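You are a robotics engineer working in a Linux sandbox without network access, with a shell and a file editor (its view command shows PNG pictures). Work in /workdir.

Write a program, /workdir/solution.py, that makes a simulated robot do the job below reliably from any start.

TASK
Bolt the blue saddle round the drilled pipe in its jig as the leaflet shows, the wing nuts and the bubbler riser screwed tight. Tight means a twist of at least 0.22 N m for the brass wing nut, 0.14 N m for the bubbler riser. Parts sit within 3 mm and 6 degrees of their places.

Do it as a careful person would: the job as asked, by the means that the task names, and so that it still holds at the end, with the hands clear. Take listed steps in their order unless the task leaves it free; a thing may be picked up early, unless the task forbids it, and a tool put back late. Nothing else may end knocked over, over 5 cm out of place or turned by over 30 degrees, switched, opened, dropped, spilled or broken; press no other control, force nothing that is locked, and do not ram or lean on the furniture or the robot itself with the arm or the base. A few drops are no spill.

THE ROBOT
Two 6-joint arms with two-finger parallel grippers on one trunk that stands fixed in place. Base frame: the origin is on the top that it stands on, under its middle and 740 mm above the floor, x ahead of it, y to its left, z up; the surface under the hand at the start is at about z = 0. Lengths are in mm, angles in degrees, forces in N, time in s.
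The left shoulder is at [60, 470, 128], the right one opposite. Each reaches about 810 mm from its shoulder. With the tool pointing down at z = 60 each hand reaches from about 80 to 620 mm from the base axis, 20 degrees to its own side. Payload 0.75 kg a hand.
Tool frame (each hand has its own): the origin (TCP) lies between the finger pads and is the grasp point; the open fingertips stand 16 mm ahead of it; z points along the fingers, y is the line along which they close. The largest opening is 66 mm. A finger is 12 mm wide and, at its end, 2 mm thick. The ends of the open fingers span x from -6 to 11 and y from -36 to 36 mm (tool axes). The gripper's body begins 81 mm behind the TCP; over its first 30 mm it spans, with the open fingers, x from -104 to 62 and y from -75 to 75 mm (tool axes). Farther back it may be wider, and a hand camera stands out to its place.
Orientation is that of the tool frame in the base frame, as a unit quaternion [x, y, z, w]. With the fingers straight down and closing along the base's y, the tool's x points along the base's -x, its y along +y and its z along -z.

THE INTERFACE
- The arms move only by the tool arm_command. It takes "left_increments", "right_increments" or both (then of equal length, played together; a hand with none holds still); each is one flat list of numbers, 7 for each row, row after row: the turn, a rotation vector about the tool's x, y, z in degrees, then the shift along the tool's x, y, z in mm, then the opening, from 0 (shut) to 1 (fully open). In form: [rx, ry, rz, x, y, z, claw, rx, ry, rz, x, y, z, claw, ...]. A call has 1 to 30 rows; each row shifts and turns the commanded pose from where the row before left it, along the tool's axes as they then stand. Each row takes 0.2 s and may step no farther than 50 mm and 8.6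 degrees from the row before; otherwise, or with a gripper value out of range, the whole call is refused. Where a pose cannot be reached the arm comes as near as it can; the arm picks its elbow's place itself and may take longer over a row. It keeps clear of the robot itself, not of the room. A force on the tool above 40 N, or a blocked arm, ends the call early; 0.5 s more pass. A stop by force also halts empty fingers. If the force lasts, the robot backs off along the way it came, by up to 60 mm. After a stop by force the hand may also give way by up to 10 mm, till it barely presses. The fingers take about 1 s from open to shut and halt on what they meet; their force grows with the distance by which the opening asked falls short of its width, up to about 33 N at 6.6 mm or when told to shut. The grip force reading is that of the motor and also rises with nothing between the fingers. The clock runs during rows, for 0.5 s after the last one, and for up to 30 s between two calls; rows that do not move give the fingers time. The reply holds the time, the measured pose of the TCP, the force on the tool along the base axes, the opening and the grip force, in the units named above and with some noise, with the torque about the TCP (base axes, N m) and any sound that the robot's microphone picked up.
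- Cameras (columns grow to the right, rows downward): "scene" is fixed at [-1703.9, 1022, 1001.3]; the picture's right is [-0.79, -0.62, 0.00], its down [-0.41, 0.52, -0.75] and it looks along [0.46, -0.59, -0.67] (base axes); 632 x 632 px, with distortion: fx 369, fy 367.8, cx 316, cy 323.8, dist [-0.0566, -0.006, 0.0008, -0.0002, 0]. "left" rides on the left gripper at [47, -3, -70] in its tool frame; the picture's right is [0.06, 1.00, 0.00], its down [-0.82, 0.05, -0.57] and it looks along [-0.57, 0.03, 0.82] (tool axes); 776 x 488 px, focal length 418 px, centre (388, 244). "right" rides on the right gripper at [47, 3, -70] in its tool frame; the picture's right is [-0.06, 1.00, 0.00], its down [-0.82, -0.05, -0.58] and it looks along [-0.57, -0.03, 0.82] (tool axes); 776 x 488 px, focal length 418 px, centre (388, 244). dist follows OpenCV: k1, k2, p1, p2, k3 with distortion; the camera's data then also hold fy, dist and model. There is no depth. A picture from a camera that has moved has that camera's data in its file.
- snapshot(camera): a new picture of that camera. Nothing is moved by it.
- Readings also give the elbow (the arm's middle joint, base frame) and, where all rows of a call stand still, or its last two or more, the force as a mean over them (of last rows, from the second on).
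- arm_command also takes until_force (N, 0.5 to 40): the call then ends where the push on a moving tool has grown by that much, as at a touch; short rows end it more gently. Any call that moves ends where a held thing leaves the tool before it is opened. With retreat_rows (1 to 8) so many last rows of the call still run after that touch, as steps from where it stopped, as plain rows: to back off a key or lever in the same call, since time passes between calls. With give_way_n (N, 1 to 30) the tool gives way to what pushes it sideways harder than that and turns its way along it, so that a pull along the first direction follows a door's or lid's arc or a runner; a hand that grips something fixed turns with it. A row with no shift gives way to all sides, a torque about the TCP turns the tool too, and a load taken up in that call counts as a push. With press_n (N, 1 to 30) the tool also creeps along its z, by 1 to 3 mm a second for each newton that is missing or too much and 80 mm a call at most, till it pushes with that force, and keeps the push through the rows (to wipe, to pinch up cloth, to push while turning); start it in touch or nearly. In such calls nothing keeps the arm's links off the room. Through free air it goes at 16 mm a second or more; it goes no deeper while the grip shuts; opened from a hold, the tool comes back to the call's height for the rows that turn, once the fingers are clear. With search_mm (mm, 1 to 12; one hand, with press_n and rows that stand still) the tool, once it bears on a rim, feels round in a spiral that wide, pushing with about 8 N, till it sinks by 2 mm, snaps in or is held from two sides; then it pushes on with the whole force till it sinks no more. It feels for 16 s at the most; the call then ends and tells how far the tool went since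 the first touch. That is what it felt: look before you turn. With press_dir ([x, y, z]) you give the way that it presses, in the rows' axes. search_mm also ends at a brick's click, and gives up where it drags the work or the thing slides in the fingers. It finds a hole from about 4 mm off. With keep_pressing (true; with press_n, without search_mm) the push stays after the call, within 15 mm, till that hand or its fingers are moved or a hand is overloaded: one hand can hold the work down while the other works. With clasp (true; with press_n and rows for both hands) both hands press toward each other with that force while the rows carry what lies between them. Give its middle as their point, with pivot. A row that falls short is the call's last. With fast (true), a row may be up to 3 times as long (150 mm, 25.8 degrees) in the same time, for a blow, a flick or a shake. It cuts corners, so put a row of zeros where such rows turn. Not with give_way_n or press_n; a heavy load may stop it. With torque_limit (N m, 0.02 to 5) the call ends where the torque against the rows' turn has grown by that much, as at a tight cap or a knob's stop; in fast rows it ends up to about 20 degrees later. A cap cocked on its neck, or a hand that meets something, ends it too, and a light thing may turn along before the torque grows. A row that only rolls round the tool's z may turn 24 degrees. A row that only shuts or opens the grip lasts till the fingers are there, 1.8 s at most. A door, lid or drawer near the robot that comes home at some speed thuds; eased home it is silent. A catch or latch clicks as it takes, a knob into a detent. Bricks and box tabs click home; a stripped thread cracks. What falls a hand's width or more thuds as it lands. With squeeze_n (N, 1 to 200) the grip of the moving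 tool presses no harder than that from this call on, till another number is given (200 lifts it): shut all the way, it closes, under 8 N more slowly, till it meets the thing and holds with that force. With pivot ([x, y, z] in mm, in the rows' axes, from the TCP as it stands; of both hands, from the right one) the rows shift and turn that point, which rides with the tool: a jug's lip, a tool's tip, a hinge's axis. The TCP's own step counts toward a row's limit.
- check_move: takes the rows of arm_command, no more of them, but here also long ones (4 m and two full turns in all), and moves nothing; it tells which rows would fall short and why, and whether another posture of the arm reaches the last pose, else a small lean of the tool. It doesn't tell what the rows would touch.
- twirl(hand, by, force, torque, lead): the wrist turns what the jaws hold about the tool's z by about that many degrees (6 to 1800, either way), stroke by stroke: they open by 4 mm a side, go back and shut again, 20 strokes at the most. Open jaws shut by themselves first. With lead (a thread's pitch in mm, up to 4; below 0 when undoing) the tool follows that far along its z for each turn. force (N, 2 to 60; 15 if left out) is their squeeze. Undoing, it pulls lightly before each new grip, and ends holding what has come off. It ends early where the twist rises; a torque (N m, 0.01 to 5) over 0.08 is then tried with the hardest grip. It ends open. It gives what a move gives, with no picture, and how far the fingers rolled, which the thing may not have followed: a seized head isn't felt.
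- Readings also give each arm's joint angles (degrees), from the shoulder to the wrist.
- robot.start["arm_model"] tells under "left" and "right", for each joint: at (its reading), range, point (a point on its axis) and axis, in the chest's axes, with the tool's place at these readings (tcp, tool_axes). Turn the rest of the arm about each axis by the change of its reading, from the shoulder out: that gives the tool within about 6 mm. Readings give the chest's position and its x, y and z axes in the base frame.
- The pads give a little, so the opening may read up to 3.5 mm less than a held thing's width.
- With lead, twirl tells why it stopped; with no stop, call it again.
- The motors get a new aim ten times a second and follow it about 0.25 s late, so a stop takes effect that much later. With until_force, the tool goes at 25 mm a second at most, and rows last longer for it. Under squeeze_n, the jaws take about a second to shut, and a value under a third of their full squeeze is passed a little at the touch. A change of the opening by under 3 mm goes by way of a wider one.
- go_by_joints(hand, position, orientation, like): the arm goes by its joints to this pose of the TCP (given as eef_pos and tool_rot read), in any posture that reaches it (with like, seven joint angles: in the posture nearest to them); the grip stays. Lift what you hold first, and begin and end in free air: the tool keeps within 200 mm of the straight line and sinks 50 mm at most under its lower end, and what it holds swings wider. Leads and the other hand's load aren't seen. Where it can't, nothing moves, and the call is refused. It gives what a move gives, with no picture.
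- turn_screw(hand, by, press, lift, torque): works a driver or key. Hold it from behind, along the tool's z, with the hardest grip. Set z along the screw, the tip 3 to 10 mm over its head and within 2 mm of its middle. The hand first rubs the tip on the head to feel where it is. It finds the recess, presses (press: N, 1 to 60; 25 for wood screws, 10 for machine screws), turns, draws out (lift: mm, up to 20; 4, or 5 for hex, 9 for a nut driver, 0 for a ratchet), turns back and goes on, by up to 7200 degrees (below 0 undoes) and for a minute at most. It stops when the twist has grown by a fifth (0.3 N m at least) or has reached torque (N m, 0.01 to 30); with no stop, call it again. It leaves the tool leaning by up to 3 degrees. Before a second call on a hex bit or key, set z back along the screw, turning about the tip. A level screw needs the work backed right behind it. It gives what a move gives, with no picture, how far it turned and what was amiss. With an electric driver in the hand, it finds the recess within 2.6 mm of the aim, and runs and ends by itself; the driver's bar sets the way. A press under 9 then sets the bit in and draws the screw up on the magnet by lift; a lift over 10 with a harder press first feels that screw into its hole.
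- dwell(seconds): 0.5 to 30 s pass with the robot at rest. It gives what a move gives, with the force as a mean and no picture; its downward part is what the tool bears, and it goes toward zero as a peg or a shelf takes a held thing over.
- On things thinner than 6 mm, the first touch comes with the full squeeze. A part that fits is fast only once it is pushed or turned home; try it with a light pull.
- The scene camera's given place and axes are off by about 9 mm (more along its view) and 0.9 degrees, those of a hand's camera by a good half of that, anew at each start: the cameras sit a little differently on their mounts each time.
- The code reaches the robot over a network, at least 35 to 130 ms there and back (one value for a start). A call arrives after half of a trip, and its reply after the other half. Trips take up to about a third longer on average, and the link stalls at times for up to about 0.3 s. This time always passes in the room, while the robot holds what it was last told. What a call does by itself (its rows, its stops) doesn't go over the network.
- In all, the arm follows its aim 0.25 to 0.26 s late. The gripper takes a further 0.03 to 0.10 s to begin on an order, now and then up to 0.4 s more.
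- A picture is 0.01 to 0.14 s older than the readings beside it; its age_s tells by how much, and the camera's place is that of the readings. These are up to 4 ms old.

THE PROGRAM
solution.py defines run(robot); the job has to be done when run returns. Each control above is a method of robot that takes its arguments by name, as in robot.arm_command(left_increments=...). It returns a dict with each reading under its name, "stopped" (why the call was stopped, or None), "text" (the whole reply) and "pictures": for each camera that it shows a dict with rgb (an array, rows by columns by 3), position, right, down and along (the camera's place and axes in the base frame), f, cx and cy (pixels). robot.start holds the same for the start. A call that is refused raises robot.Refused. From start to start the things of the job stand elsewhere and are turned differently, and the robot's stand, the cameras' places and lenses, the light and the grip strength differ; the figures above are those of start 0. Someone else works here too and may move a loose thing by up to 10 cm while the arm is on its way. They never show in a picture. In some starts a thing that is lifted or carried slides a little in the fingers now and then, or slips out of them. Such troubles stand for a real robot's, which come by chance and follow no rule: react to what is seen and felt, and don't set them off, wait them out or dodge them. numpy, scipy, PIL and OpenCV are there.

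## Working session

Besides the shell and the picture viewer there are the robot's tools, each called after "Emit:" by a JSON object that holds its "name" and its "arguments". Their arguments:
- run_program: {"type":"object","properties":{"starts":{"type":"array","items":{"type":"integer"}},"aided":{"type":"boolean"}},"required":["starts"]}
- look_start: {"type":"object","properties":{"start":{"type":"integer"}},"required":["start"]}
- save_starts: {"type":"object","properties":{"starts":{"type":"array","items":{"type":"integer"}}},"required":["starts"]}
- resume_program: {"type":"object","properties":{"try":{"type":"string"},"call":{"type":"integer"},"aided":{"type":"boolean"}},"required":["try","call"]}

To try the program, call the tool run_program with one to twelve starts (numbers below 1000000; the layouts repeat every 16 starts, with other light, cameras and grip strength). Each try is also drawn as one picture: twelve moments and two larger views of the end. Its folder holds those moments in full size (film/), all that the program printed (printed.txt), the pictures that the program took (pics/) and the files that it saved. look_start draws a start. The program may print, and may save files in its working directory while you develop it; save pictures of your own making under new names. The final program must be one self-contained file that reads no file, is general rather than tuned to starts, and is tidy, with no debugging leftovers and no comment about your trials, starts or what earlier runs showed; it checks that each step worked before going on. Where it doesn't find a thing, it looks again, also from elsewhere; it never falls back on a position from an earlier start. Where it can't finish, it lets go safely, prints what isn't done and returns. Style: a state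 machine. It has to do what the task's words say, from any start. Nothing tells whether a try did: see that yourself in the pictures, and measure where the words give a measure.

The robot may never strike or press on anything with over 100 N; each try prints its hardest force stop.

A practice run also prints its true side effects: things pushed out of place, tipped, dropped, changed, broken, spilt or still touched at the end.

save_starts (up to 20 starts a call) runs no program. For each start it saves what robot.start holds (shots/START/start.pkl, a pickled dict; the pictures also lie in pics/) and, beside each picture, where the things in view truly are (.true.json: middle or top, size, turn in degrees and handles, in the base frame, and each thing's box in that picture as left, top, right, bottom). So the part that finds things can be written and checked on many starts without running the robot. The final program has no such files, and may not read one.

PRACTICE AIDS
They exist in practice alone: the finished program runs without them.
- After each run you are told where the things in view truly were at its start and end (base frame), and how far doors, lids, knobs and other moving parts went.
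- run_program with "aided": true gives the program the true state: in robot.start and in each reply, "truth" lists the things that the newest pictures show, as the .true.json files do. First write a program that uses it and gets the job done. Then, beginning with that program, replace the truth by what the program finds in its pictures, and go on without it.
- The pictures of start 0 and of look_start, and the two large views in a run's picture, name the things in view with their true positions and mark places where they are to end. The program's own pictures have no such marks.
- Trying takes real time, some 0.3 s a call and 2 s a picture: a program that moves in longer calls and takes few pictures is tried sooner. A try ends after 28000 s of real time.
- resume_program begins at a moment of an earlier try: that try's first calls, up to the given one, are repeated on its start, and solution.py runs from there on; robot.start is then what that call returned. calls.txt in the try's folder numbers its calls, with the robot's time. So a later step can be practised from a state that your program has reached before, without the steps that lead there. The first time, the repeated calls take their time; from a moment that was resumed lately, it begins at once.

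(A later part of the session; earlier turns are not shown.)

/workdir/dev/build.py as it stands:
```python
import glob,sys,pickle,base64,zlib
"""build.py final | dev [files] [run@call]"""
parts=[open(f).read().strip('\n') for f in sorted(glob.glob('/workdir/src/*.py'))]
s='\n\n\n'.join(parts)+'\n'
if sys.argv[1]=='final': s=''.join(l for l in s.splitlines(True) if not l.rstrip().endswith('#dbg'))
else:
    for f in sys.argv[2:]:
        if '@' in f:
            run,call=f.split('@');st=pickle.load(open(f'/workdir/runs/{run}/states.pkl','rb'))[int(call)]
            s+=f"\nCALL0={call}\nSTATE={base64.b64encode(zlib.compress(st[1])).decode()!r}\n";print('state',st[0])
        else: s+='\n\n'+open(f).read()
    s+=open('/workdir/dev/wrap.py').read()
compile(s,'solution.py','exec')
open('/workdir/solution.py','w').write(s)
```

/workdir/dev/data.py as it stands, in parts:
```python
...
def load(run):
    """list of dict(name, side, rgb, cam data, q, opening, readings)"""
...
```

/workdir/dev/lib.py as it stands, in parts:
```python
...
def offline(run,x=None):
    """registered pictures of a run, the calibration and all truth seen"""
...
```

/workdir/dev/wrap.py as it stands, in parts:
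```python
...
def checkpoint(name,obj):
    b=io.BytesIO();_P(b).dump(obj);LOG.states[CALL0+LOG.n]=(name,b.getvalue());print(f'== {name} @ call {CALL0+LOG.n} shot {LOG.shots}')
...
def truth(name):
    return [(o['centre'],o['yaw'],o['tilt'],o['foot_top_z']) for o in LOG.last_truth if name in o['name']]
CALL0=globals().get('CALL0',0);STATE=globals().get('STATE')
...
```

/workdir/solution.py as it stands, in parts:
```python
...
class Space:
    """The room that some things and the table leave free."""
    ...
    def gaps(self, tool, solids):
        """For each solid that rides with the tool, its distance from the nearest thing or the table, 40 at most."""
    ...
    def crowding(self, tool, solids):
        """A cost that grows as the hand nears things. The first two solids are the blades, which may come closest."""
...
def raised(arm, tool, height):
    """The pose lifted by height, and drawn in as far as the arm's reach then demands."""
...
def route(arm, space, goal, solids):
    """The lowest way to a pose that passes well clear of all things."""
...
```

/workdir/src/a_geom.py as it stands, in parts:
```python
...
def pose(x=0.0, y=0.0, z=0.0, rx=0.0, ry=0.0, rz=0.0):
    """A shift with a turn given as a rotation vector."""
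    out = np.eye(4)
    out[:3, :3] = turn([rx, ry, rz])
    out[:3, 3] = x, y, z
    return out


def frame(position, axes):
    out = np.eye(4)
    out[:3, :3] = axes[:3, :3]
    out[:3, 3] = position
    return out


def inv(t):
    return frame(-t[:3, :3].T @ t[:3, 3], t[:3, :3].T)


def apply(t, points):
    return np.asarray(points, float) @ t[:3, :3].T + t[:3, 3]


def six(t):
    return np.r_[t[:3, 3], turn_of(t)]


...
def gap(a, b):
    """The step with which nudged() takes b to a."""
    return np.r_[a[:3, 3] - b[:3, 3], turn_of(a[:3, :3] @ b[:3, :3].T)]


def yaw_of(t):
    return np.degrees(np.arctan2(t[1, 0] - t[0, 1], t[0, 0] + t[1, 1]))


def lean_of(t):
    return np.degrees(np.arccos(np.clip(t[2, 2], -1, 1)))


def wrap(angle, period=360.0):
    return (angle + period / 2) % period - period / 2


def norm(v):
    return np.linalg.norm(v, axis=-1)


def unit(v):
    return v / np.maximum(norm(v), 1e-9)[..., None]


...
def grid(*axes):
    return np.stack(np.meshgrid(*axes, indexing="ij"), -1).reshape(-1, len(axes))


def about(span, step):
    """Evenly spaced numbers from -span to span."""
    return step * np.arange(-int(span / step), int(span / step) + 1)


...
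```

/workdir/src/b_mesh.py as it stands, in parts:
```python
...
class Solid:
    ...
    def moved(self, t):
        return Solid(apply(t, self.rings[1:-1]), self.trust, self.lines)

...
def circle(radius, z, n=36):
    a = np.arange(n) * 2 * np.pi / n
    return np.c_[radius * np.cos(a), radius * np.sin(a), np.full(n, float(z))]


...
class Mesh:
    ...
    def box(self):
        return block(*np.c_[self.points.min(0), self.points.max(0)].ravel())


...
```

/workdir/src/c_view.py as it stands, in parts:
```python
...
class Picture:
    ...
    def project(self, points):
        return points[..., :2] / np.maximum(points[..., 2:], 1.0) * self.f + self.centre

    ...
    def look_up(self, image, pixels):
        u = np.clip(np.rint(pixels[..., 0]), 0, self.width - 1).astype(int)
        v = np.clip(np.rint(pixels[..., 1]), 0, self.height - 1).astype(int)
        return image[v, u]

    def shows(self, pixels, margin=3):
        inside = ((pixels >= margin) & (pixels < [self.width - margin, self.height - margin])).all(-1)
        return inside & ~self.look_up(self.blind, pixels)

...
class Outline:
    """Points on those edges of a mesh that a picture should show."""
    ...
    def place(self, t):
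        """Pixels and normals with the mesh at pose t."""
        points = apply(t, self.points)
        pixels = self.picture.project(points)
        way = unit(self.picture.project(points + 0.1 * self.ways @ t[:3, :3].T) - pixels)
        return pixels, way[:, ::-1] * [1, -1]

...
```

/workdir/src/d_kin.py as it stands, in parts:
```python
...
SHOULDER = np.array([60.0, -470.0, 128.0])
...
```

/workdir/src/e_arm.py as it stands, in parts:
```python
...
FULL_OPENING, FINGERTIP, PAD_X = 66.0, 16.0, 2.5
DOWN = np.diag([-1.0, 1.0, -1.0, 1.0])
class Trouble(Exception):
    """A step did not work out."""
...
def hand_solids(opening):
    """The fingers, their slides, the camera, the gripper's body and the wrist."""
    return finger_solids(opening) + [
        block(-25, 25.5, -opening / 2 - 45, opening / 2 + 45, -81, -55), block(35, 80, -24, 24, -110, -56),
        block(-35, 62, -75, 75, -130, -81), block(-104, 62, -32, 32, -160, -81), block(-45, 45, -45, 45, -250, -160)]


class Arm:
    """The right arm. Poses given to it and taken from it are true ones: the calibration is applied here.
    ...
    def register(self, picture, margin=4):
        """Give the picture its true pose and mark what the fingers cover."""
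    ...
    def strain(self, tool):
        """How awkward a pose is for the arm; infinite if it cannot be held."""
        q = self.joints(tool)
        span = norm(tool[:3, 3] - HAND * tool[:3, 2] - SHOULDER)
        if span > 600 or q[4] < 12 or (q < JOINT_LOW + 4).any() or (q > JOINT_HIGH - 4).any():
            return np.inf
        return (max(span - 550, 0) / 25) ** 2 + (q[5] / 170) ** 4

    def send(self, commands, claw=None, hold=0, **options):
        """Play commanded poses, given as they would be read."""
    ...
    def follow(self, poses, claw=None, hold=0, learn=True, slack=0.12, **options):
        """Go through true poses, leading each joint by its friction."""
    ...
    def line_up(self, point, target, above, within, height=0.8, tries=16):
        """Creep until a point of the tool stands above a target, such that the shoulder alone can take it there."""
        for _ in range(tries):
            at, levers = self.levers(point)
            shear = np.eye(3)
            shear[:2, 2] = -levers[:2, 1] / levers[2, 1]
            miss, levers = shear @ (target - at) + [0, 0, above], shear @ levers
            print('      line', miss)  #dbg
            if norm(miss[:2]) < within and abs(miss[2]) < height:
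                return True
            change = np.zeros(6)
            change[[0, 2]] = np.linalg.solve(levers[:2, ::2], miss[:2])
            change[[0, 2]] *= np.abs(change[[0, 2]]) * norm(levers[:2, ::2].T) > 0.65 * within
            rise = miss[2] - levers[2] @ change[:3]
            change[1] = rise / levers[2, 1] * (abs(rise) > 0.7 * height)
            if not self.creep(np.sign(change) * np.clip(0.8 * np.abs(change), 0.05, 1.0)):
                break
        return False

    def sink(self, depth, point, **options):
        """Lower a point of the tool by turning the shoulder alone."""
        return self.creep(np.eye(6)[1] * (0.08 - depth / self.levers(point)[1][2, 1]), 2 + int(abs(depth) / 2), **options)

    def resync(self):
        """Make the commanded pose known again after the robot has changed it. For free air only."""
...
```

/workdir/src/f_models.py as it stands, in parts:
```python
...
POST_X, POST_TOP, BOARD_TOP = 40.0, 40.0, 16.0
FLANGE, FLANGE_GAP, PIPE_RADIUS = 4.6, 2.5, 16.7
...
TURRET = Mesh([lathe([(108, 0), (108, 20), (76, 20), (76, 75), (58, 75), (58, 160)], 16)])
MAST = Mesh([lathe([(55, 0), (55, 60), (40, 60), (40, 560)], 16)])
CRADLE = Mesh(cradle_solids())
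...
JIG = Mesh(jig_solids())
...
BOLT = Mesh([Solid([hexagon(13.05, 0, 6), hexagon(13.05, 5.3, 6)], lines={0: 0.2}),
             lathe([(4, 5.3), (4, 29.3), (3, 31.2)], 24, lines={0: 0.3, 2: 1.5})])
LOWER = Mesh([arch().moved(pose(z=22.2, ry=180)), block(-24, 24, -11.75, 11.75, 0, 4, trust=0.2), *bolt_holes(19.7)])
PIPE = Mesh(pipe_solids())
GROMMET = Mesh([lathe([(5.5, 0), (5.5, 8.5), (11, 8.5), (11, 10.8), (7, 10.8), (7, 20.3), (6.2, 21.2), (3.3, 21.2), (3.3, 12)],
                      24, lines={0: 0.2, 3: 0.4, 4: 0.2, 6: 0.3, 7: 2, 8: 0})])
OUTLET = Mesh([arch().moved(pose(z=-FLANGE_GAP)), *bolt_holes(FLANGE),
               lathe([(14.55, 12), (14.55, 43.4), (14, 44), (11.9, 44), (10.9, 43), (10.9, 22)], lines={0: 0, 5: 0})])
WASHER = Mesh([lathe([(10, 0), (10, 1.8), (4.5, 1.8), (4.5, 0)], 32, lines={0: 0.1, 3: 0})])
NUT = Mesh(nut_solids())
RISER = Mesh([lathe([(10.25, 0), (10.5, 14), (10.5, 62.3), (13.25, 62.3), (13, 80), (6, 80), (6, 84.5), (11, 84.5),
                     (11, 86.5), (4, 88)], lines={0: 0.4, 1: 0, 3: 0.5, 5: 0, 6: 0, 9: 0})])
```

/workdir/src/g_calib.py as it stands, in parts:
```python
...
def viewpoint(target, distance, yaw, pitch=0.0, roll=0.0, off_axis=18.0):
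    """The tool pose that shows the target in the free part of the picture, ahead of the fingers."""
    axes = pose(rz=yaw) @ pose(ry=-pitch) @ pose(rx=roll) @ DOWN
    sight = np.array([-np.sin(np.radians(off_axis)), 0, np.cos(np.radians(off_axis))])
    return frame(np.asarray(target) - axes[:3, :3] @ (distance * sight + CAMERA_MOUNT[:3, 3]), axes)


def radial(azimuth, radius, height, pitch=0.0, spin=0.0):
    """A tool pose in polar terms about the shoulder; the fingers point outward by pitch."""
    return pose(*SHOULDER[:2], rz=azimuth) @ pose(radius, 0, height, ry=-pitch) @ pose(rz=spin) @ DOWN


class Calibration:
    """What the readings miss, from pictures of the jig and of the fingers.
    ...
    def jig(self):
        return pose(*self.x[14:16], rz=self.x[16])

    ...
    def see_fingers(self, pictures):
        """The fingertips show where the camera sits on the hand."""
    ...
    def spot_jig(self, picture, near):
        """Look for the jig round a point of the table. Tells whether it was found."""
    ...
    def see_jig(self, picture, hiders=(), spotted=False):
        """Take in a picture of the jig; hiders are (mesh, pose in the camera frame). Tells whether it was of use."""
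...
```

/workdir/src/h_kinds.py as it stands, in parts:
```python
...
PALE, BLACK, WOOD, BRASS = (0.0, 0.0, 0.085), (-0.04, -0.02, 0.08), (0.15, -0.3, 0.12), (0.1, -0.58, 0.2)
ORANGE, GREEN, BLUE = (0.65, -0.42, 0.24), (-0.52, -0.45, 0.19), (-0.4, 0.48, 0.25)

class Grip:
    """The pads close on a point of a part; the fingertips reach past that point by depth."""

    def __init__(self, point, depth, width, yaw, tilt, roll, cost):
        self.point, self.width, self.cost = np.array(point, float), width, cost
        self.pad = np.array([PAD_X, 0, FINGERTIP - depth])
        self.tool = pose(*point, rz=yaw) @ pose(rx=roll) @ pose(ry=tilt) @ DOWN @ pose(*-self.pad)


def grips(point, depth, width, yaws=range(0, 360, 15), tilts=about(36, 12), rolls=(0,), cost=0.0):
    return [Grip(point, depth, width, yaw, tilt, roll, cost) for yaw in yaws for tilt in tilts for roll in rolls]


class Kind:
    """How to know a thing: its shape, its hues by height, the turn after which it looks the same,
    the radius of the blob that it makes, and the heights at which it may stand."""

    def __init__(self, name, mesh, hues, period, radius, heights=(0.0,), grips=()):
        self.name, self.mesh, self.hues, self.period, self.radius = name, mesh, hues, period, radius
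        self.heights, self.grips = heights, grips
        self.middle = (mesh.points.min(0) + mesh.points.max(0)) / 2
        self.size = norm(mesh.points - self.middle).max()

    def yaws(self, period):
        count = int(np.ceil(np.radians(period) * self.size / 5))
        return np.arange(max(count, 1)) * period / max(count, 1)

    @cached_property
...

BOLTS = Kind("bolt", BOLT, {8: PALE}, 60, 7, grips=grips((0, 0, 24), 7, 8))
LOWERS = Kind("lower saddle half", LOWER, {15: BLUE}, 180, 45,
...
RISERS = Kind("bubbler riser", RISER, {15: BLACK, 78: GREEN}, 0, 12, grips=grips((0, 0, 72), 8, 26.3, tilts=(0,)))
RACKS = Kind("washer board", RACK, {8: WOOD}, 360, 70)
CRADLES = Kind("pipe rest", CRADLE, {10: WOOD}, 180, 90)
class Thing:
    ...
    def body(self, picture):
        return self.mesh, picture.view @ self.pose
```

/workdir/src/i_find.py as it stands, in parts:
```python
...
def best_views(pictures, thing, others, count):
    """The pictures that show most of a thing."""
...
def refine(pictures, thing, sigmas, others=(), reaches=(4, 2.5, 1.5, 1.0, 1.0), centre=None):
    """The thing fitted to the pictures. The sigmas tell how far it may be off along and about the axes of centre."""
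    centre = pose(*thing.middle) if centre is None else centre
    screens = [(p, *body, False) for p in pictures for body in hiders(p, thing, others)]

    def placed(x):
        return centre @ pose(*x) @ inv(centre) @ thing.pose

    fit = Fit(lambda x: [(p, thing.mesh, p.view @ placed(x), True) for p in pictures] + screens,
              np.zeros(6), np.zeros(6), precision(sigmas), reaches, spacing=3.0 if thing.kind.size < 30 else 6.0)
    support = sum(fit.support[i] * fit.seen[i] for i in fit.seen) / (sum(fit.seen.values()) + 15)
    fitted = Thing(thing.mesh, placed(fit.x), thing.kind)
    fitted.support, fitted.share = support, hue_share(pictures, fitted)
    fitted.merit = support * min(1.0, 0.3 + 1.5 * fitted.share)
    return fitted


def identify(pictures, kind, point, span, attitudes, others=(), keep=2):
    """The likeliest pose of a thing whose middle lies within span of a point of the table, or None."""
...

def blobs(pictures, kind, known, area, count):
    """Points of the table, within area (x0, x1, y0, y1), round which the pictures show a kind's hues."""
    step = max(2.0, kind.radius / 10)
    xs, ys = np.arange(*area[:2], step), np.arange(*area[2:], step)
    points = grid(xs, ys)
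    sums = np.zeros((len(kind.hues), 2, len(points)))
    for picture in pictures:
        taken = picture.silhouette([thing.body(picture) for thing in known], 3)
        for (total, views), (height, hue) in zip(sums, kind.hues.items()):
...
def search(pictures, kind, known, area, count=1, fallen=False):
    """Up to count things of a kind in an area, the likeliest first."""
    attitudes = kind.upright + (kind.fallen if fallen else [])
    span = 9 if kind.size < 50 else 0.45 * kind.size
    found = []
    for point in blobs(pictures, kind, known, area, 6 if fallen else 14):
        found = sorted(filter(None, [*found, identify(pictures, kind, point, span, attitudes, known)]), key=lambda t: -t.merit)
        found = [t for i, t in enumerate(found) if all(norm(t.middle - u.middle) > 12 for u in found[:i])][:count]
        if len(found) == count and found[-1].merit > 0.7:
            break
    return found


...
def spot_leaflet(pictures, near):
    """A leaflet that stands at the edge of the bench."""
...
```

View /workdir/v/a.png

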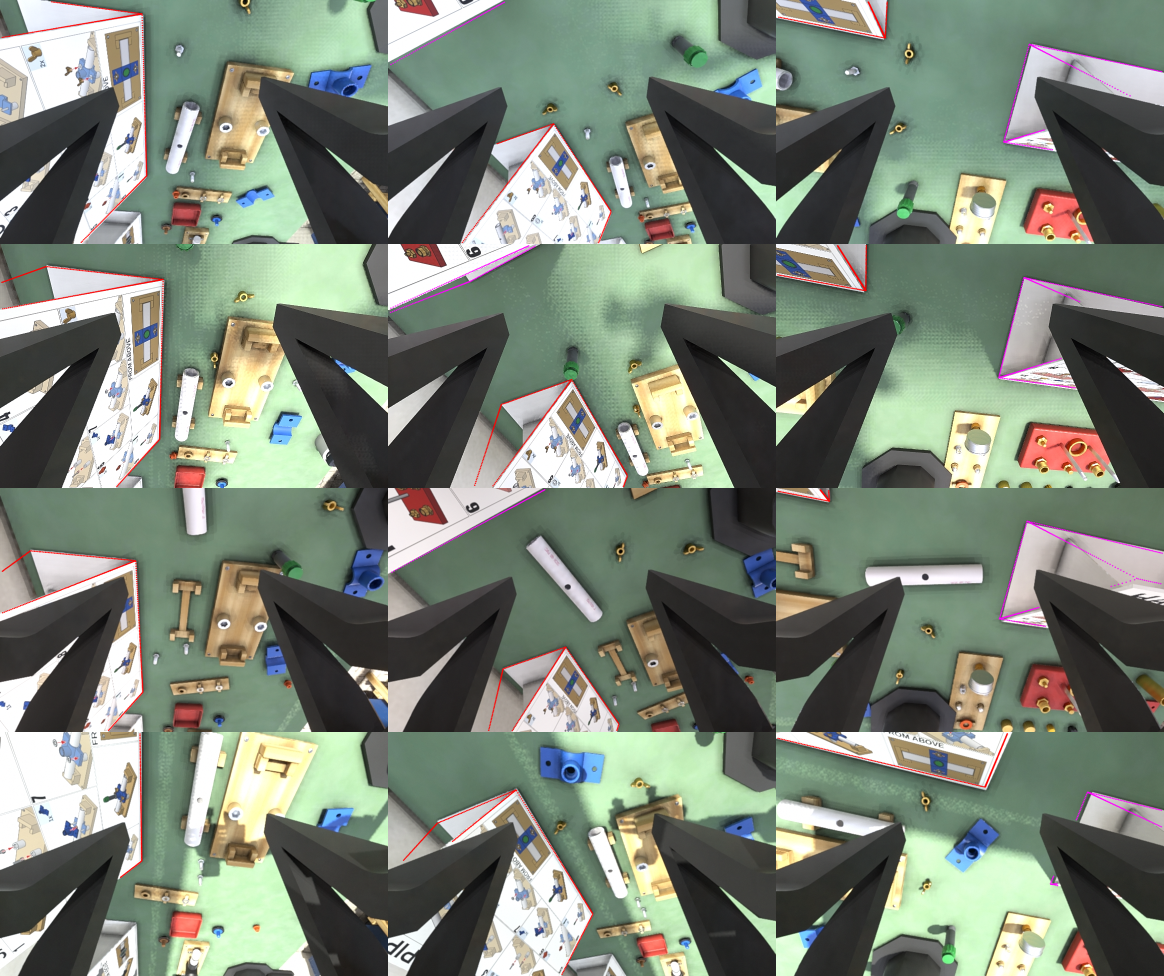

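```bash
cd /workdir
python3 - <<'E'
s=open('src/h_kinds.py').read()
a=s.index('class Grip:');b=s.index('class Kind:')
s=s[:a]+'''class Grip:
    """The pads close on a handle of a part; the fingertips reach past its middle by depth."""

    def __init__(self, handle, depth, yaw, tilt, roll):
        self.handle, self.point, self.width = handle, handle.point, handle.width
        self.cost = handle.cost + 1.5 * handle.depths.index(depth)
        self.straight = not (tilt or roll or self.cost)
        self.pad = np.array([PAD_X, 0, FINGERTIP - depth])
        self.tool = pose(*self.point, rz=yaw) @ pose(rx=roll) @ pose(ry=tilt) @ DOWN @ pose(*-self.pad)


class Handle:
    """A place where a part can be gripped. With no yaws it is round."""

    def __init__(self, point, width, depths, yaws=None, rolls=(0,), cost=0.0):
        self.point, self.width, self.depths = np.array(point, float), width, depths
        self.yaws, self.rolls, self.cost = yaws, rolls, cost

    def grips(self, place):
        """The grips from above, with the part at a place."""
        upright, level = lean_of(place) < 15, np.degrees(np.arctan2(place[2, 1], place[2, 0]))
        yaws = self.yaws or (range(0, 360, 15) if upright else (level, level + 180))
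        grips = [Grip(self, self.depths[0], *angles) for angles in grid(yaws, about(48, 12) if upright else about(180, 6), self.rolls)]
        return [Grip(self, depth, *grip.angles) for grip in grips if lean_of(place @ grip.tool @ DOWN) < 60 for depth in self.depths]


'''+s[b:]
s=s.replace("        self.handle, self.point, self.width = handle, handle.point, handle.width\n","        self.point, self.width, self.angles = handle.point, handle.width, (yaw, tilt, roll)\n")
s=s.replace("heights=(0.0,), grips=()):","heights=(0.0,), handles=()):").replace("self.heights, self.grips = heights, grips","self.heights, self.handles = heights, handles")
a=s.index('BOLTS = Kind');b=s.index('RACKS = Kind')
s=s[:a]+'''BOLTS = Kind("bolt", BOLT, {8: PALE}, 60, 7, handles=[Handle((0, 0, 24), 8, (7,)), Handle((0, 0, 20), 8, (3.5, 2), cost=2)])
LOWERS = Kind("lower saddle half", LOWER, {15: BLUE}, 180, 45,
              handles=[Handle((0, side * 21, 17), 48, (6,), (-90, 90)) for side in (-1, 1)])
PIPES = Kind("pipe", PIPE, {25: PALE}, 180, 90, (PIPE_RADIUS, 25.0),
             [Handle((0, 0, 0), 2 * PIPE_RADIUS, (3.5,), (0, 180), about(180, 12))])
GROMMETS = Kind("grommet", GROMMET, {13: ORANGE}, 0, 9, (0.0, 8.0),
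                [Handle((0, 0, 17.5), 14, (4.5, 2.5)), Handle((0, 0, 3.5), 11, (2.5,), cost=3)])
OUTLETS = Kind("saddle outlet", OUTLET, {12: BLUE}, 180, 45,
               handles=[Handle((0, 0, 37), 29, (8,), (0, 180)), Handle((0, 0, 37), 29, (8, 4), cost=1)])
WASHERS = Kind("washer", WASHER, {1: PALE, 17: PALE}, 0, 9, (0.0, 16.0), [Handle((0, 0, 0.9), 20, (3.5, 2, 0.5))])
NUTS = Kind("wing nut", NUT, {10: BRASS}, 180, 9,
            handles=[Handle((0, 0, 10), 14, (3,), (0, 180), about(24, 12)), Handle((0, 0, 19), 34.5, (4, 2), (-90, 90), cost=2)])
RISERS = Kind("bubbler riser", RISER, {15: BLACK, 78: GREEN}, 0, 12, handles=[Handle((0, 0, 72), 26.3, (8, 5))])
'''+s[b:]
s+='''

# ---------------------------------------------------------------- the leaflet's steps

class Step:
    """A part and its seat in the jig's frame.

    The part begins to enter at the height entry over its seat, and is let go at the height release.
    It is centred on the part of the step named as its base, if any.
    """

    def __init__(self, kind, seat, entry, release=0.0, base=None, thread=None):
        self.kind, self.seat, self.entry, self.release = kind, seat, entry, release
        self.base, self.thread, self.part = base, thread, None


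def leaflet_steps():
    sides = (POST_X, -POST_X)
    bolts = [Step(BOLTS, pose(x, 0, POST_TOP - 5), 5) for x in sides]
    lower = Step(LOWERS, pose(z=24.9, rz=90), 26.2)
    pipe = Step(PIPES, pose(z=47.1, rz=90), 20, 1.5)
    grommet = Step(GROMMETS, pose(z=55.3), 8.5, base=pipe)
    outlet = Step(OUTLETS, pose(z=49.6, rz=90), 16.6)
    washers = [Step(WASHERS, pose(x, 0, 54.2), 12, 4, bolt) for x, bolt in zip(sides, bolts)]
    return [*bolts, lower, pipe, grommet, outlet, *washers]
'''
open('src/h_kinds.py','w').write(s)

s=open('src/i_find.py').read()
a=s.index('def blobs(')
s=s[:a]+'''def turned_to_hole(pictures, pipe):
    """The pipe rolled so that its hole is where the pictures show it, or else at the side that they don't show."""
    axes = pose(*pipe.pose[:3, 3], rz=np.degrees(np.arctan2(pipe.pose[1, 0], pipe.pose[0, 0])))
    rolls, disc = about(180, 2), np.r_[circle(2, PIPE_RADIUS, 4), circle(4.2, PIPE_RADIUS - 0.5, 8)]
    places = [axes @ pose(x, rx=roll) for x, roll in grid(about(6, 2), rolls)]
    spots = np.array([apply(place, disc) for place in places])
    total, views = np.zeros(len(places)), np.zeros(len(places))
    for picture in pictures:
        pixels = [picture.project(apply(picture.view, spots + x * axes[:3, 0])) for x in (0, -15, 15)]
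        hole, left, right = (picture.look_up(picture.smooth[..., 1], p).mean(1) + 10 for p in pixels)
        facing = (unit(picture.camera[:3, 3] - spots[:, 0]) * [place[:3, 2] for place in places]).sum(1)
        weight = np.all([picture.shows(p).all(1) for p in pixels], 0) * np.maximum(facing - 0.25, 0)
        total, views = total + weight * (1 - hole / np.minimum(left, right)), views + weight
    darkness = total / (views + 0.1)
    best = darkness.argmax() if darkness.max() > 0.25 else (views - 1e-3 * np.array([lean_of(p) for p in places])).argmin()
    print('  hole', darkness.max().round(2), six(inv(axes) @ places[best]))  #dbg
    return Thing(PIPE, places[best], PIPES, pipe.merit)


'''+s[a:]
s=s.replace('''        if len(found) == count and found[-1].merit > 0.7:
            break
    return found''','''        if len(found) == count and found[-1].merit > 0.7:
            break
    found = [thing for thing in found if thing.merit > 0.45]
    return [turned_to_hole(pictures, pipe) for pipe in found] if kind is PIPES else found''')
open('src/i_find.py','w').write(s)
E
cat > src/k_hand.py <<'E'
# ---------------------------------------------------------------- handling things

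HOVER, FINGER_PLAY = 50.0, 12.0
HOPS = [(0, 0), (0, 0), (0.8, 0), (-0.8, 0), (0, 0.8), (0, -0.8), (1.2, 1.2), (-1.2, -1.2), (1.2, -1.2), (-1.2, 1.2)]


class Gone(Trouble):
    """The part is not where it should be; it was last near a point."""

    def __init__(self, reason, point, fell):
        super().__init__(reason)
        self.point, self.fell = np.array(point[:2]), fell


def twins(kind, goal):
    """The poses in which a part at its goal looks the same."""
    return [goal @ pose(rz=yaw) for yaw in np.arange(0, 360, kind.period or 15)]


class Hand:
    """The arm with its eye, what it knows of the bench, and what it holds."""

    def __init__(self, robot):
        self.robot, self.arm = robot, Arm(robot)
        self.calibration = Calibration(self.arm)
        self.jig = Thing(JIG, pose(300, -200))
        self.things = [Thing(TURRET, pose(*SHOULDER[:2])), Thing(MAST, pose())]
        self.load = self.grip = self.hold = None

    def others(self, thing=None):
        return [other for other in self.things if other is not thing and other is not self.load]

    def solids(self, opening):
        return hand_solids(opening) + ([self.load.mesh.box.moved(self.hold)] if self.load else [])

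    # ---- moving and looking

    def confirm(self, went=True):
        """After a move: the arm was not stopped, and the load is still between the fingers."""
        if self.load:
            self.load.pose = self.arm.tool @ self.hold
            if self.arm.opening < 0.5 * self.grip.width - 1.5:
                load, self.load = self.load, None
                self.things.remove(load)
                raise Gone(f"the {load.kind.name} is not in the hand", load.middle, True)
        if not went:
            raise Trouble("the arm was stopped")

    def travel(self, goal, claw=None):
        arm = self.arm
        solids = self.solids(arm.opening if claw is None else max(claw, arm.opening))
        self.confirm(arm.follow(route(arm, Space(self.others()), goal, solids), claw))

    def move(self, *goals, **how):
        self.confirm(self.arm.move(*goals, **how))

    def look(self):
        """A picture; where it shows the jig, it also keeps the calibration fresh."""
        picture = self.arm.look()
        self.confirm()
        if norm(picture.camera[:2, 3] - self.jig.pose[:2, 3]) < 170:
            screens = [t.body(picture) for t in self.things if t.kind and norm(t.middle - self.jig.pose[:3, 3]) < 220]
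            self.calibration.see_jig(picture, screens)
            self.move_jig()
        return picture

    def look_at(self, point, distance, count):
        """Pictures of a point from several sides."""
        azimuth = np.degrees(np.arctan2(*(point[:2] - SHOULDER[:2])[::-1]))
        space, solids, pictures = Space(self.others()), self.solids(FULL_OPENING), []
        for spin in (0, 70, -70, 140, -140, 35, -35):
            tools = [pose(*point, rz=azimuth) @ pose(ry=-pitch) @ viewpoint((0, 0, 0), distance, spin) for pitch in range(-10, 41, 10)]
            costs = [self.awkwardness(tool, tool, space, solids) for tool in tools]
            if len(pictures) < count and min(costs) < 15:
                self.travel(tools[np.argmin(costs)], FULL_OPENING)
                pictures.append(self.look())
        return pictures

    def move_jig(self):
        """What is fitted goes with the jig."""
        self.jig.pose = self.calibration.jig
        for thing in self.things:
            if thing.seat is not None:
                thing.pose = self.jig.pose @ thing.seat

    # ---- choosing grips

    def awkwardness(self, tool, back, space=None, solids=None):
        lean = lean_of(tool @ DOWN)
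        cost = self.arm.strain(tool) + 0.5 * self.arm.strain(back) + (lean / 22) ** 2 if lean < 65 else np.inf
        return cost + space.crowding(tool, solids) if space and np.isfinite(cost) else cost

    def choose_grip(self, thing, goals, straight=False):
        """The grip that suits both the place where a thing is and one of its goals, or None."""
        space, itself, options = Space(self.others(thing)), Space([thing]), []
        for handle in thing.kind.handles:
            for grip in handle.grips(thing.pose):
                if grip.straight or not straight:
                    tool = thing.pose @ grip.tool
                    options.append((grip.cost + self.awkwardness(tool, tool @ pose(z=-HOVER)), grip))
        best = (np.inf, None)
        for cost, grip in sorted(options, key=lambda option: option[0]):
            if cost >= best[0]:
                break
            tool = thing.pose @ grip.tool
            if itself.gaps(tool, hand_solids(grip.width + 3)).min() < 0.2:
                continue
            cost += space.crowding(tool, hand_solids(min(grip.width + FINGER_PLAY, FULL_OPENING)))
            cost += space.crowding(tool @ pose(z=-HOVER), hand_solids(FULL_OPENING))
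            if cost < best[0]:
                cost += self.choose_goal(goals, inv(grip.tool), grip, space)[0]
                best = min(best, (cost, grip), key=lambda option: option[0])
        print('  grip', thing.kind.name, round(best[0], 1), best[1] and (best[1].point, best[1].pad, best[1].angles))  #dbg
        return best[1]

    def choose_goal(self, goals, hold, grip, space):
        solids = hand_solids(grip.width + 6)
        options = [(self.awkwardness(goal @ inv(hold), pose(z=HOVER) @ goal @ inv(hold)), goal) for goal in goals]
        best = (np.inf, None)
        for cost, goal in sorted(options, key=lambda option: option[0]):
            if cost >= best[0]:
                break
            best = min(best, (cost + space.crowding(pose(z=0.5) @ goal @ inv(hold), solids), goal), key=lambda option: option[0])
        return best

    # ---- taking and leaving

    def pick(self, thing, grip):
        """Take a thing up."""
        arm, pictures = self.arm, []
        self.travel(thing.pose @ grip.tool @ pose(z=-HOVER), FULL_OPENING)
        opening = min(grip.width + FINGER_PLAY, FULL_OPENING)
        for back, claw in ((16, max(opening, 45)), (2, opening)):
            pictures.append(self.look())
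            lean = 1 if lean_of(thing.pose) < 1.5 else 4
            seen = refine(pictures, thing, (3, 3, 1, lean, lean, 8), self.others(thing), (8, 6, 4, 2.5, 1.5, 1, 1))
            print('  pick', back, seen.merit.round(2), seen.last.round(2), gap(seen.pose, thing.pose))  #dbg
            if seen.merit < 0.45 or seen.last < 0.25:
                self.things.remove(thing)
                raise Gone(f"the {thing.kind.name} is not where it was", thing.middle, False)
            thing.pose = seen.pose
            self.move(thing.pose @ grip.tool @ pose(z=-back), claw=claw, step=15)
        arm.line_up(grip.pad, apply(thing.pose, grip.point), 0, 0.9, 0.8, 8)
        print('  settled', gap(arm.tool, thing.pose @ grip.tool))  #dbg
        arm.send([], 0, hold=2)
        print('  shut', arm.opening, arm.reply['right_finger_force'], gap(arm.tool, thing.pose @ grip.tool))  #dbg
        hold = inv(arm.tool) @ thing.pose
        self.load, self.grip, self.hold = thing, grip, pose(y=-apply(hold, grip.point)[1]) @ hold
        thing.seat = None
        self.confirm()
        self.move(pose(z=30) @ arm.tool, step=10)
        self.see_load(self.look())

    def see_load(self, picture):
        """Measure how the load sits between the fingers. Tells whether that could be seen."""
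        kind, pad, sigmas = self.load.kind, pose(*self.grip.pad), (1.5, 0.5, 1.5, 1.5, 3, 5)

        def fitted(hold):
            return refine([picture], Thing(kind.mesh, picture.tool @ hold, kind), sigmas, (), (6, 4, 2.5, 1.5, 1, 1), picture.tool @ pad)

        seen, to_camera = fitted(self.hold), inv(self.arm.mount)
        if seen.merit < 0.5:
            outline = Outline(picture, kind.mesh, to_camera @ self.hold, spacing=6)
            swung = [to_camera @ pad @ pose(ry=angle) @ inv(pad) @ self.hold for angle in about(30, 3)]
            slid = outline.search(swung, grid(about(9, 0.7), [0], about(9, 0.7)) @ to_camera[:3, :3].T, 4)[0]
            other = fitted(self.arm.mount @ slid)
            print('  slid?', seen.merit.round(2), other.merit.round(2), gap(inv(picture.tool) @ other.pose, self.hold))  #dbg
            seen = other if other.merit > seen.merit + 0.08 else seen
        print('  load', seen.merit.round(2), self.arm.opening, gap(inv(picture.tool) @ seen.pose, self.hold))  #dbg
        if seen.merit > 0.35:
            self.hold, self.load.pose = inv(picture.tool) @ seen.pose, seen.pose
        return seen.merit > 0.35

    def let_go(self):
        """Open a little, draw back along the fingers, and open fully."""
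        arm = self.arm
        self.load = None
        arm.send([], min(self.grip.width + 7, FULL_OPENING), hold=2)
        self.move(arm.tool @ pose(z=-25), step=8)
        self.move(raised(arm, arm.tool, 25), claw=FULL_OPENING, step=10, hold=1)

    # ---- fitting a part

    def see_base(self, step, picture):
        """Where the middle of a step's seat is, in the jig's frame."""
        if not step.base:
            return step.seat[:3, 3]
        base, pipe = step.base.part, step.base.kind is PIPES
        sigmas = (1.0, 0.3, 0.3, 4, 0.2, 0.2) if pipe else (0.7, 0.7, 0.2, 0.5, 0.5, 0.5)
        seen = refine([picture], base, sigmas, [t for t in self.things if t is not base], (5, 3, 2, 1.5, 1, 1),
                      base.pose @ pose(*base.kind.middle))
        print('  base', seen.merit.round(2), seen.support.round(2), gap(seen.pose, base.pose))  #dbg
        if seen.support > 0.4:
            base.pose, base.seat = seen.pose, inv(self.jig.pose) @ seen.pose
        top = apply(base.seat, [0, 0, base.mesh.points[:, 2].max()])
        return np.r_[top[:2], step.seat[2, 3]]

    def insert(self, step):
        """Bring the load over its seat and feel it in. Gives the seat as the part is turned, in the jig's frame."""
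        arm = self.arm
        goals = twins(step.kind, self.jig.pose @ step.seat)
        goal = self.choose_goal([pose(z=step.release) @ goal for goal in goals], self.hold, self.grip, Space(self.others()))[1]
        if goal is None:
            raise Trouble(f"the {step.kind.name} can't be fitted as it is held")
        seat = inv(self.jig.pose) @ pose(z=-step.release) @ goal

        def over(height):
            return pose(z=height) @ self.jig.pose @ seat @ inv(self.hold)

        def error():
            return gap(arm.tool @ self.hold, self.jig.pose @ seat)

        self.travel(over(step.entry + 30))
        picture = self.look()
        self.see_load(picture)
        seat[:3, 3] = self.see_base(step, picture)
        print('  jig', self.calibration.support, error())  #dbg
        for hop in HOPS:
            self.move(over(step.entry + 5), step=8)
            self.see_load(self.look())
            print('  jig', self.calibration.support, error())  #dbg
            self.move(over(step.entry + 2.5), step=8)
            point = self.hold[:3, 3]
            lined = arm.line_up(point, apply(self.jig.pose, seat[:3, 3] + [*hop, step.entry]), 2, 0.4)
            self.confirm()
            print('  lined', lined, error())  #dbg
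            for depth in (3.5, 6):
                self.confirm(arm.sink(error()[2] - step.entry + depth, point))
                print('  sunk', error(), arm.reply['right_wrist_force'])  #dbg
                if error()[2] < step.entry - 2.9:
                    break
            else:
                continue
            for height in (*np.arange(step.entry - 9, step.release + 2, -6), step.release or -2):
                self.move(over(height), step=2, learn=False)
                print('  down', height, error(), arm.reply['right_wrist_force'])  #dbg
                if error()[2] > height + 5:
                    break
            if error()[2] < step.release + 2.5:
                return seat
        raise Trouble(f"the {step.kind.name} does not go in")
E
cat > src/z_job.py <<'E'
# ---------------------------------------------------------------- the job, as a state machine

SURVEY = [(50, 190, 330, -8, 0), (80, 210, 310, 0, 0), (78, 340, 310, 0, 0), (60, 440, 310, 15, 0), (38, 380, 310, 0, 0),
          (40, 380, 310, 0, 90), (10, 380, 310, 0, 90), (-20, 320, 310, 0, 90), (-30, 200, 310, 0, 90),
          (25, 200, 310, 0, 40), (0, 300, 310, 0, -40), (-5, 440, 310, 15, -160), (50, 380, 310, 0, -160)]
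TOUR = [(200, -110, 0, 0), (220, -60, 15, -10), (280, 10, 25, 15), (230, 45, -15, 0), (170, 80, -5, -20),
        (220, 110, 15, 0), (200, 170, 0, 10)]
BENCH = (40, 570, -670, 200)
STOCK = {PIPES: 1, OUTLETS: 1, LOWERS: 1, RACKS: 1, RISERS: 1, GROMMETS: 1, NUTS: 2, BOLTS: 2, WASHERS: 2}


class Job:
    """Each state does its work and returns the next state."""

    def __init__(self, robot):
        self.robot, self.hand = robot, Hand(robot)
        self.steps = leaflet_steps()
        self.step = self.trouble = None
        self.setbacks = 0

    def run(self, state):
        while state:
            print('>>', state.__name__, self.step and self.step.kind.name, self.hand.arm.reply['time_s'])  #dbg
            try:
                state = state()
            except Trouble as trouble:
                print('TROUBLE', trouble)  #dbg
                self.trouble, self.setbacks = trouble, self.setbacks + 1
                state = self.recover if self.setbacks < 6 else self.give_up

    def sweep(self):
        pictures = []
        for view in SURVEY:
            self.hand.move(radial(*view), claw=FULL_OPENING)
            pictures.append(self.hand.arm.look())
        return pictures

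    def take_in(self, pictures, kind, area=BENCH, fallen=False):
        """Add the things of a kind that are not known yet. Tells whether there were any."""
        things = self.hand.things
        missing = STOCK.get(kind, 1) - sum(thing.kind is kind for thing in things)
        known = [thing for thing in things if thing.kind is not RACKS or kind not in (GROMMETS, WASHERS)]
        found = search(pictures, kind, known, area, missing, fallen) if missing else []
        print('  found', kind.name, [(six(t.pose), round(t.merit, 2)) for t in found])  #dbg
        things += found
        return bool(found)

    # ---- states

    def park_left(self):
        """The left arm is not needed; it goes out of the way."""
        start, shoulder = self.robot.start, SHOULDER[:2] * [1, -1]
        at, axes = np.array(start["left_eef_pos"]), Rotation.from_quat(start["left_tool_rot"]).as_matrix()
        if at[1] < shoulder[1] - 70:
            rows = []
            for goal in (np.r_[shoulder + 380 * unit(at[:2] - shoulder), 290], np.r_[shoulder + [340, 0], 290]):
                count = int(norm(goal - at) / 45) + 1
                rows += [0, 0, 0, *((goal - at) @ axes / count).tolist(), 1] * count
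                at = goal
            self.robot.arm_command(left_increments=rows)
        return self.survey

    def survey(self):
        """Calibrate at the jig, and find what stands on the bench."""
        hand = self.hand
        arm, calibration = hand.arm, hand.calibration
        arm.resync()
        hand.move(raised(arm, arm.tool, 310 - arm.tool[2, 3]), claw=FULL_OPENING)
        pictures = self.sweep()
        calibration.see_fingers([pictures[0], pictures[9]])
        if not any(calibration.spot_jig(pictures[i], hand.jig.pose[:2, 3]) for i in (0, 9, 12, 1)):
            raise Trouble("the jig is not to be seen")
        for picture in pictures:
            arm.register(picture)
            calibration.see_jig(picture)
        hand.move_jig()
        for picture in pictures:
            arm.register(picture)
        hand.things += [hand.jig, spot_leaflet(pictures, (530, -200)), spot_leaflet(pictures, (400, -880))]
        for view in TOUR:
            tool = viewpoint(apply(hand.jig.pose, [0, 0, 30]), *view)
            if np.isfinite(hand.awkwardness(tool, tool, Space(hand.things), hand_solids(FULL_OPENING))):
                hand.travel(tool)
                pictures.append(hand.look())
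        for picture in pictures:
            arm.register(picture)
        print(calibration.x, [(six(t.pose), t.merit) for t in hand.things[3:]])  #dbg
        for kind in STOCK:
            self.take_in(pictures, kind)
        cradles = [Thing(CRADLE, pose(*t.pose[:2, 3], rz=yaw_of(t.pose)), CRADLES)
                   for t in hand.things if t.kind is PIPES and t.pose[2, 3] > 21]
        hand.things += cradles
        self.take_in(pictures, CRADLES)
        return self.choose

    def choose(self):
        """Go on with the first step that is not done."""
        step = next((step for step in self.steps if not step.part), None)
        checkpoint('choose ' + (step.kind.name if step else ''), self)  #dbg
        if step is not self.step:
            self.step, self.setbacks, self.trouble = step, 0, None
        return self.fetch if step else self.finish

    def find(self):
        """Look for the step's part: first round the place where it was last, then all over the bench."""
        hand, kind = self.hand, self.step.kind
        if isinstance(self.trouble, Gone):
            x, y = self.trouble.point
            pictures, area = hand.look_at(np.array([x, y, 10]), 280, 3), (x - 135, x + 135, y - 135, y + 135)
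            if not self.trouble.fell and self.take_in(pictures, kind, area) or self.take_in(pictures, kind, area, True):
                return self.fetch
        hand.travel(radial(*SURVEY[0]), FULL_OPENING)
        pictures = self.sweep()
        if self.take_in(pictures, kind) or self.take_in(pictures, kind, fallen=True):
            return self.fetch
        raise Trouble(f"no {kind.name} is to be seen")

    def fetch(self):
        hand, step = self.hand, self.step
        loose = [thing for thing in hand.things if thing.kind is step.kind and thing.seat is None]
        if not loose:
            return self.find
        thing = max(loose, key=lambda thing: thing.merit)
        goals = twins(step.kind, pose(z=step.release) @ hand.jig.pose @ step.seat)
        grip = hand.choose_grip(thing, goals, straight=bool(step.thread))
        if not grip:
            raise Trouble("no grip")
        hand.pick(thing, grip)
        return self.fit

    def fit(self):
        hand, step, part = self.hand, self.step, self.hand.load
        part.seat = hand.insert(step)
        hand.move_jig()
        hand.let_go()
        step.part = part
        return self.check

    def check(self):
        """See that the part sits in its place."""
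        hand, step, part = self.hand, self.step, self.step.part
        picture = hand.look()
        seen = refine([picture], part, (1.5, 1.5, 1.5, 3, 3, 5), hand.others(part), (6, 4, 2.5, 1.5, 1, 1))
        print('  placed', seen.merit, seen.support, gap(seen.pose, part.pose), truth(part.kind.name.split()[-1]))  #dbg
        part.seat = inv(hand.jig.pose) @ seen.pose if part.kind is PIPES else part.seat
        return self.choose

    def recover(self):
        """Get the hand clear of things again after a trouble."""
        hand, arm = self.hand, self.hand.arm
        if hand.load:
            return self.give_up
        arm.send([], min(arm.opening + 8, FULL_OPENING), hold=1)
        arm.move(raised(arm, arm.tool, 50), step=15)
        arm.resync()
        return self.choose

    def give_up(self):
        print("Not done:", ", ".join(step.kind.name for step in self.steps if not step.part), "-", self.trouble)

    def finish(self):
        self.hand.move(raised(self.hand.arm, self.hand.arm.tool, 80))


def run(robot):
    job = Job(robot)
    job.run(job.park_left)
E
python3 - <<'E'
s=open('/workdir/src/i_find.py').read()
s=s.replace("""    fitted.merit = support * min""","""    fitted.last = np.float64(fit.support.get(len(pictures) - 1, 0))
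    fitted.merit = support * min""")
open('/workdir/src/i_find.py','w').write(s)
s=open('/workdir/src/e_arm.py').read()
s=s.replace("            print('      line', miss)  #dbg\n","")
open('/workdir/src/e_arm.py','w').write(s)
s=open('/workdir/dev/wrap.py').read()
s=s.replace("return [(o['centre'],o['yaw'],o['tilt'],o['foot_top_z']) for o in LOG.last_truth if name in o['name']]","return [(o['centre'],o['yaw'],o['tilt'],o['foot_top_z']) for o in LOG.last_truth if o['name'].endswith(name)]")
open('/workdir/dev/wrap.py','w').write(s)
E
cat > dev/t22.py <<'E'
from lib import *
import time
exec(open('/workdir/src/z_job.py').read())
for s in sys.argv[1:]:
    A,C,P,T=offline(f'keep/010_start{s}');A.learned=np.zeros((2,6))
    H=Hand.__new__(Hand);H.arm=A;H.calibration=C;H.jig=Thing(JIG,C.jig);H.load=None
    H.things=[Thing(TURRET,pose(*SHOULDER[:2])),Thing(MAST,pose()),H.jig,spot_leaflet(P[:13],(530,-200)),spot_leaflet(P[:13],(400,-880))]
    J=Job.__new__(Job);J.hand=H;J.steps=leaflet_steps();t=time.time()
    for k in list(STOCK)+[CRADLES]: J.take_in(P[:20],k)
    print('t',time.time()-t)
    for st in J.steps:
        t=time.time();l=[x for x in H.things if x.kind is st.kind and x.seat is None]
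        if l:
            H.choose_grip(l[0],twins(st.kind,pose(z=st.release)@H.jig.pose@st.seat));l[0].seat=st.seat;H.move_jig();print('    t',round(time.time()-t,1))
E
python3 dev/t22.py 9 13 2>&1 | sed 's/array//g;s/np.float64//g;s/ \+/ /g'
```

```text
 hole 0.66 [ 0. 0. 0. -2. 0. -0.]
 found pipe [(([ 432.64, -464.59, 16.2 , -1.45, -1.76, 100.88]), (0.96))]
 found saddle outlet [(([ 72.49, -313.5 , -0.33, -0.07, -0.12, 12.36]), (0.73))]
 found lower saddle half [(([171.59, -67.99, -0.61, 0.06, 0.15, 17.53]), (0.83))]
 found washer board [(([354.08, 73.23, -1.17, 0.21, 0.24, -75.49]), (0.82))]
 found bubbler riser [(([ 255.54, -335.59, -0.48, 0.09, 0.01, 0.06]), (0.68))]
 found grommet [(([101.42, 32.85, -0.51, -0.05, 0.02, -1.72]), (0.79))]
 found wing nut [(([ 198.26, -428.67, -0.11, -0.07, -0.18, 170.93]), (0.79)), (([ 317.86, -479.63, -0.62, -0.01, -0.02, 59.54]), (0.73))]
 found bolt [(([483.45, -43.85, -1.21, -0.02, -0.01, -6.02]), (0.82)), (([408.7 , -85.74, -1.33, 0.04, -0.02, 22.49]), (0.79))]
 found washer [(([300.62, 59.62, 15.24, 0.05, -0.05, -0.72]), (0.84)), (([353.88, 73.3 , 15.22, 0.04, -0.04, 0.07]), (0.78))]
 found pipe rest []
t 14.506769180297852
 grip bolt 1.5 (([ 0., 0., 24.]), ([2.5, 0. , 9. ]), (np.int64(45), np.int64(-12), np.int64(0)))
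 t 0.7
 grip bolt 0.0 (([ 0., 0., 24.]), ([2.5, 0. , 9. ]), (np.int64(45), np.int64(0), np.int64(0)))
 t 0.5
 grip lower saddle half 0.0 (([ 0., 21., 17.]), ([ 2.5, 0. , 10. ]), (np.int64(90), np.int64(0), np.int64(0)))
 t 0.1
 grip pipe 2.3 (([0., 0., 0.]), ([ 2.5, 0. , 12.5]), (np.int64(180), np.int64(0), np.int64(0)))
 t 1.1
 grip grommet 2.5 (([ 0. , 0. , 17.5]), ([ 2.5, 0. , 11.5]), (np.int64(15), np.int64(24), np.int64(0)))
 t 2.9
 grip saddle outlet 0.7 (([ 0., 0., 37.]), ([2.5, 0. , 8. ]), (np.int64(0), np.int64(12), np.int64(0)))
 t 0.3
 grip washer 3.2 (([0. , 0. , 0.9]), ([ 2.5, 0. , 12.5]), (np.int64(285), np.int64(12), np.int64(0)))
 t 7.4
 grip washer 5.4 (([0. , 0. , 0.9]), ([ 2.5, 0. , 12.5]), (np.int64(285), np.int64(24), np.int64(0)))
 t 9.7
 hole 0.41 [0. 0. 0. 4. 0. 0.]
 found pipe [(([ 400.84, -296.43, 23.76, 3.12, 3.17, 90.91]), (0.74))]
 found saddle outlet [(([ 403.56, -526.09, -1.2 , -0.09, 0.09, 63.03]), (0.8))]
 found lower saddle half [(([ 120.45, -263.47, -0.75, 0.19, 0.29, 13.15]), (0.89))]
 found washer board [(([437.19, 9.3 , -1.4 , 0.49, 0.34, -93. ]), (0.85))]
 found bubbler riser [(([ 198.22, -529.59, -0.75, 0.11, -0.01, -2.06]), (0.84))]
 found grommet [(([136.52, 115.09, -0.63, -0.06, -0. , -1.53]), (0.79))]
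 found wing nut [(([ 300.07, -457.81, -0.95, -0.07, 0.08, 157.12]), (0.76)), (([ 468.71, -424.91, -1.3 , -0.05, 0.06, 22.34]), (0.73))]
 found bolt [(([ 366.07, -127.25, -1.08, 0. , -0.05, 48.18]), (0.74)), (([358.03, -75.49, -0.98, 0.03, -0.01, 48.07]), (0.69))]
 found washer [(([437.2 , 9.29, 14.91, 0.04, -0.04, -1.6 ]), (0.82)), (([382.18, 12.04, 14.61, -0. , -0.05, 0.2 ]), (0.78))]
 found pipe rest []
t 12.243896245956421
 grip bolt 0.0 (([ 0., 0., 24.]), ([2.5, 0. , 9. ]), (np.int64(345), np.int64(0), np.int64(0)))
 t 0.4
 grip bolt 0.0 (([ 0., 0., 24.]), ([2.5, 0. , 9. ]), (np.int64(0), np.int64(0), np.int64(0)))
 t 0.4
 grip lower saddle half 0.0 (([ 0., 21., 17.]), ([ 2.5, 0. , 10. ]), (np.int64(90), np.int64(0), np.int64(0)))
 t 0.1
 grip pipe 2.3 (([0., 0., 0.]), ([ 2.5, 0. , 12.5]), (np.int64(0), np.int64(0), np.int64(0)))
 t 1.2
 grip grommet 0.7 (([ 0. , 0. , 17.5]), ([ 2.5, 0. , 11.5]), (np.int64(90), np.int64(-12), np.int64(0)))
 t 0.5
 grip saddle outlet 0.1 (([ 0., 0., 37.]), ([2.5, 0. , 8. ]), (np.int64(0), np.int64(0), np.int64(0)))
 t 0.3
 grip washer 5.0 (([0. , 0. , 0.9]), ([ 2.5, 0. , 14. ]), (np.int64(60), np.int64(-12), np.int64(0)))
 t 11.6
 grip washer 3.1 (([0. , 0. , 0.9]), ([ 2.5, 0. , 12.5]), (np.int64(75), np.int64(-12), np.int64(0)))
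 t 8.4
```

```bash
cd /workdir; cat > dev/t23.py <<'E'
from lib import *
A,C,P,T=offline('keep/010_start9')
known=[Thing(JIG,C.jig),spot_leaflet(P[:13],(530,-200))]
for p in blobs(P[:20],CRADLES,known,(40,570,-670,200),8):
    t=identify(P[:20],CRADLES,p,.45*CRADLES.size,CRADLES.upright,known);print(p,six(t.pose),t.merit,t.support,t.share)
t=refine(best_views(P[:20],Thing(CRADLE,pose(421,-188,rz=90),CRADLES),known,3),Thing(CRADLE,pose(421,-188,rz=90),CRADLES),(5,5,1,.5,.5,10),known);print(six(t.pose),t.merit,t.support,t.share)
E
python3 dev/t23.py; python3 dev/build.py dev
```

```text
[ 193. -589.] [ 195.34 -557.12   -1.68   -0.14    0.19   -0.01] 0.32256118488321955 0.32256118488321955 0.6973904900404397
[355.  68.] [350.73  51.29  -0.5    0.06  -0.19  16.44] 0.25529512750567657 0.25529512750567657 0.6951559309450638
[ 130. -598.] [ 126.45 -623.35    0.27   -0.3     0.07  147.37] 0.21966135189288624 0.22919509398748394 0.43893558415312806
[409.  95.] [388.17  61.93  -0.67  -0.11   0.46  14.79] 0.2125233422405914 0.2125233422405914 0.5678425333544618
[292.  59.] [327.24  32.03  -1.22  -0.21  -0.1   14.31] 0.14402764896699552 0.22374429784638147 0.2291435963681546
[ 247. -616.] [ 263.22 -595.36   -0.9     0.34   -0.2    89.8 ] 0.1518369547638469 0.18001249088980498 0.3623200701733311
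[ 193. -652.] [ 195.02 -643.36   -1.58   -0.05   -0.02   -0.61] 0.2766437627001713 0.2766437627001713 0.5303079071466071
[ 247. -553.] [ 215.62 -557.12   -1.68   -0.1     0.15  179.89] 0.2661151985008927 0.2661151985008927 0.5188234440008821
[ 421.91 -190.84   -2.49    0.22   -0.07   89.7 ] 0.4303127793585151 0.4303127793585151 0.8875502390701374
```

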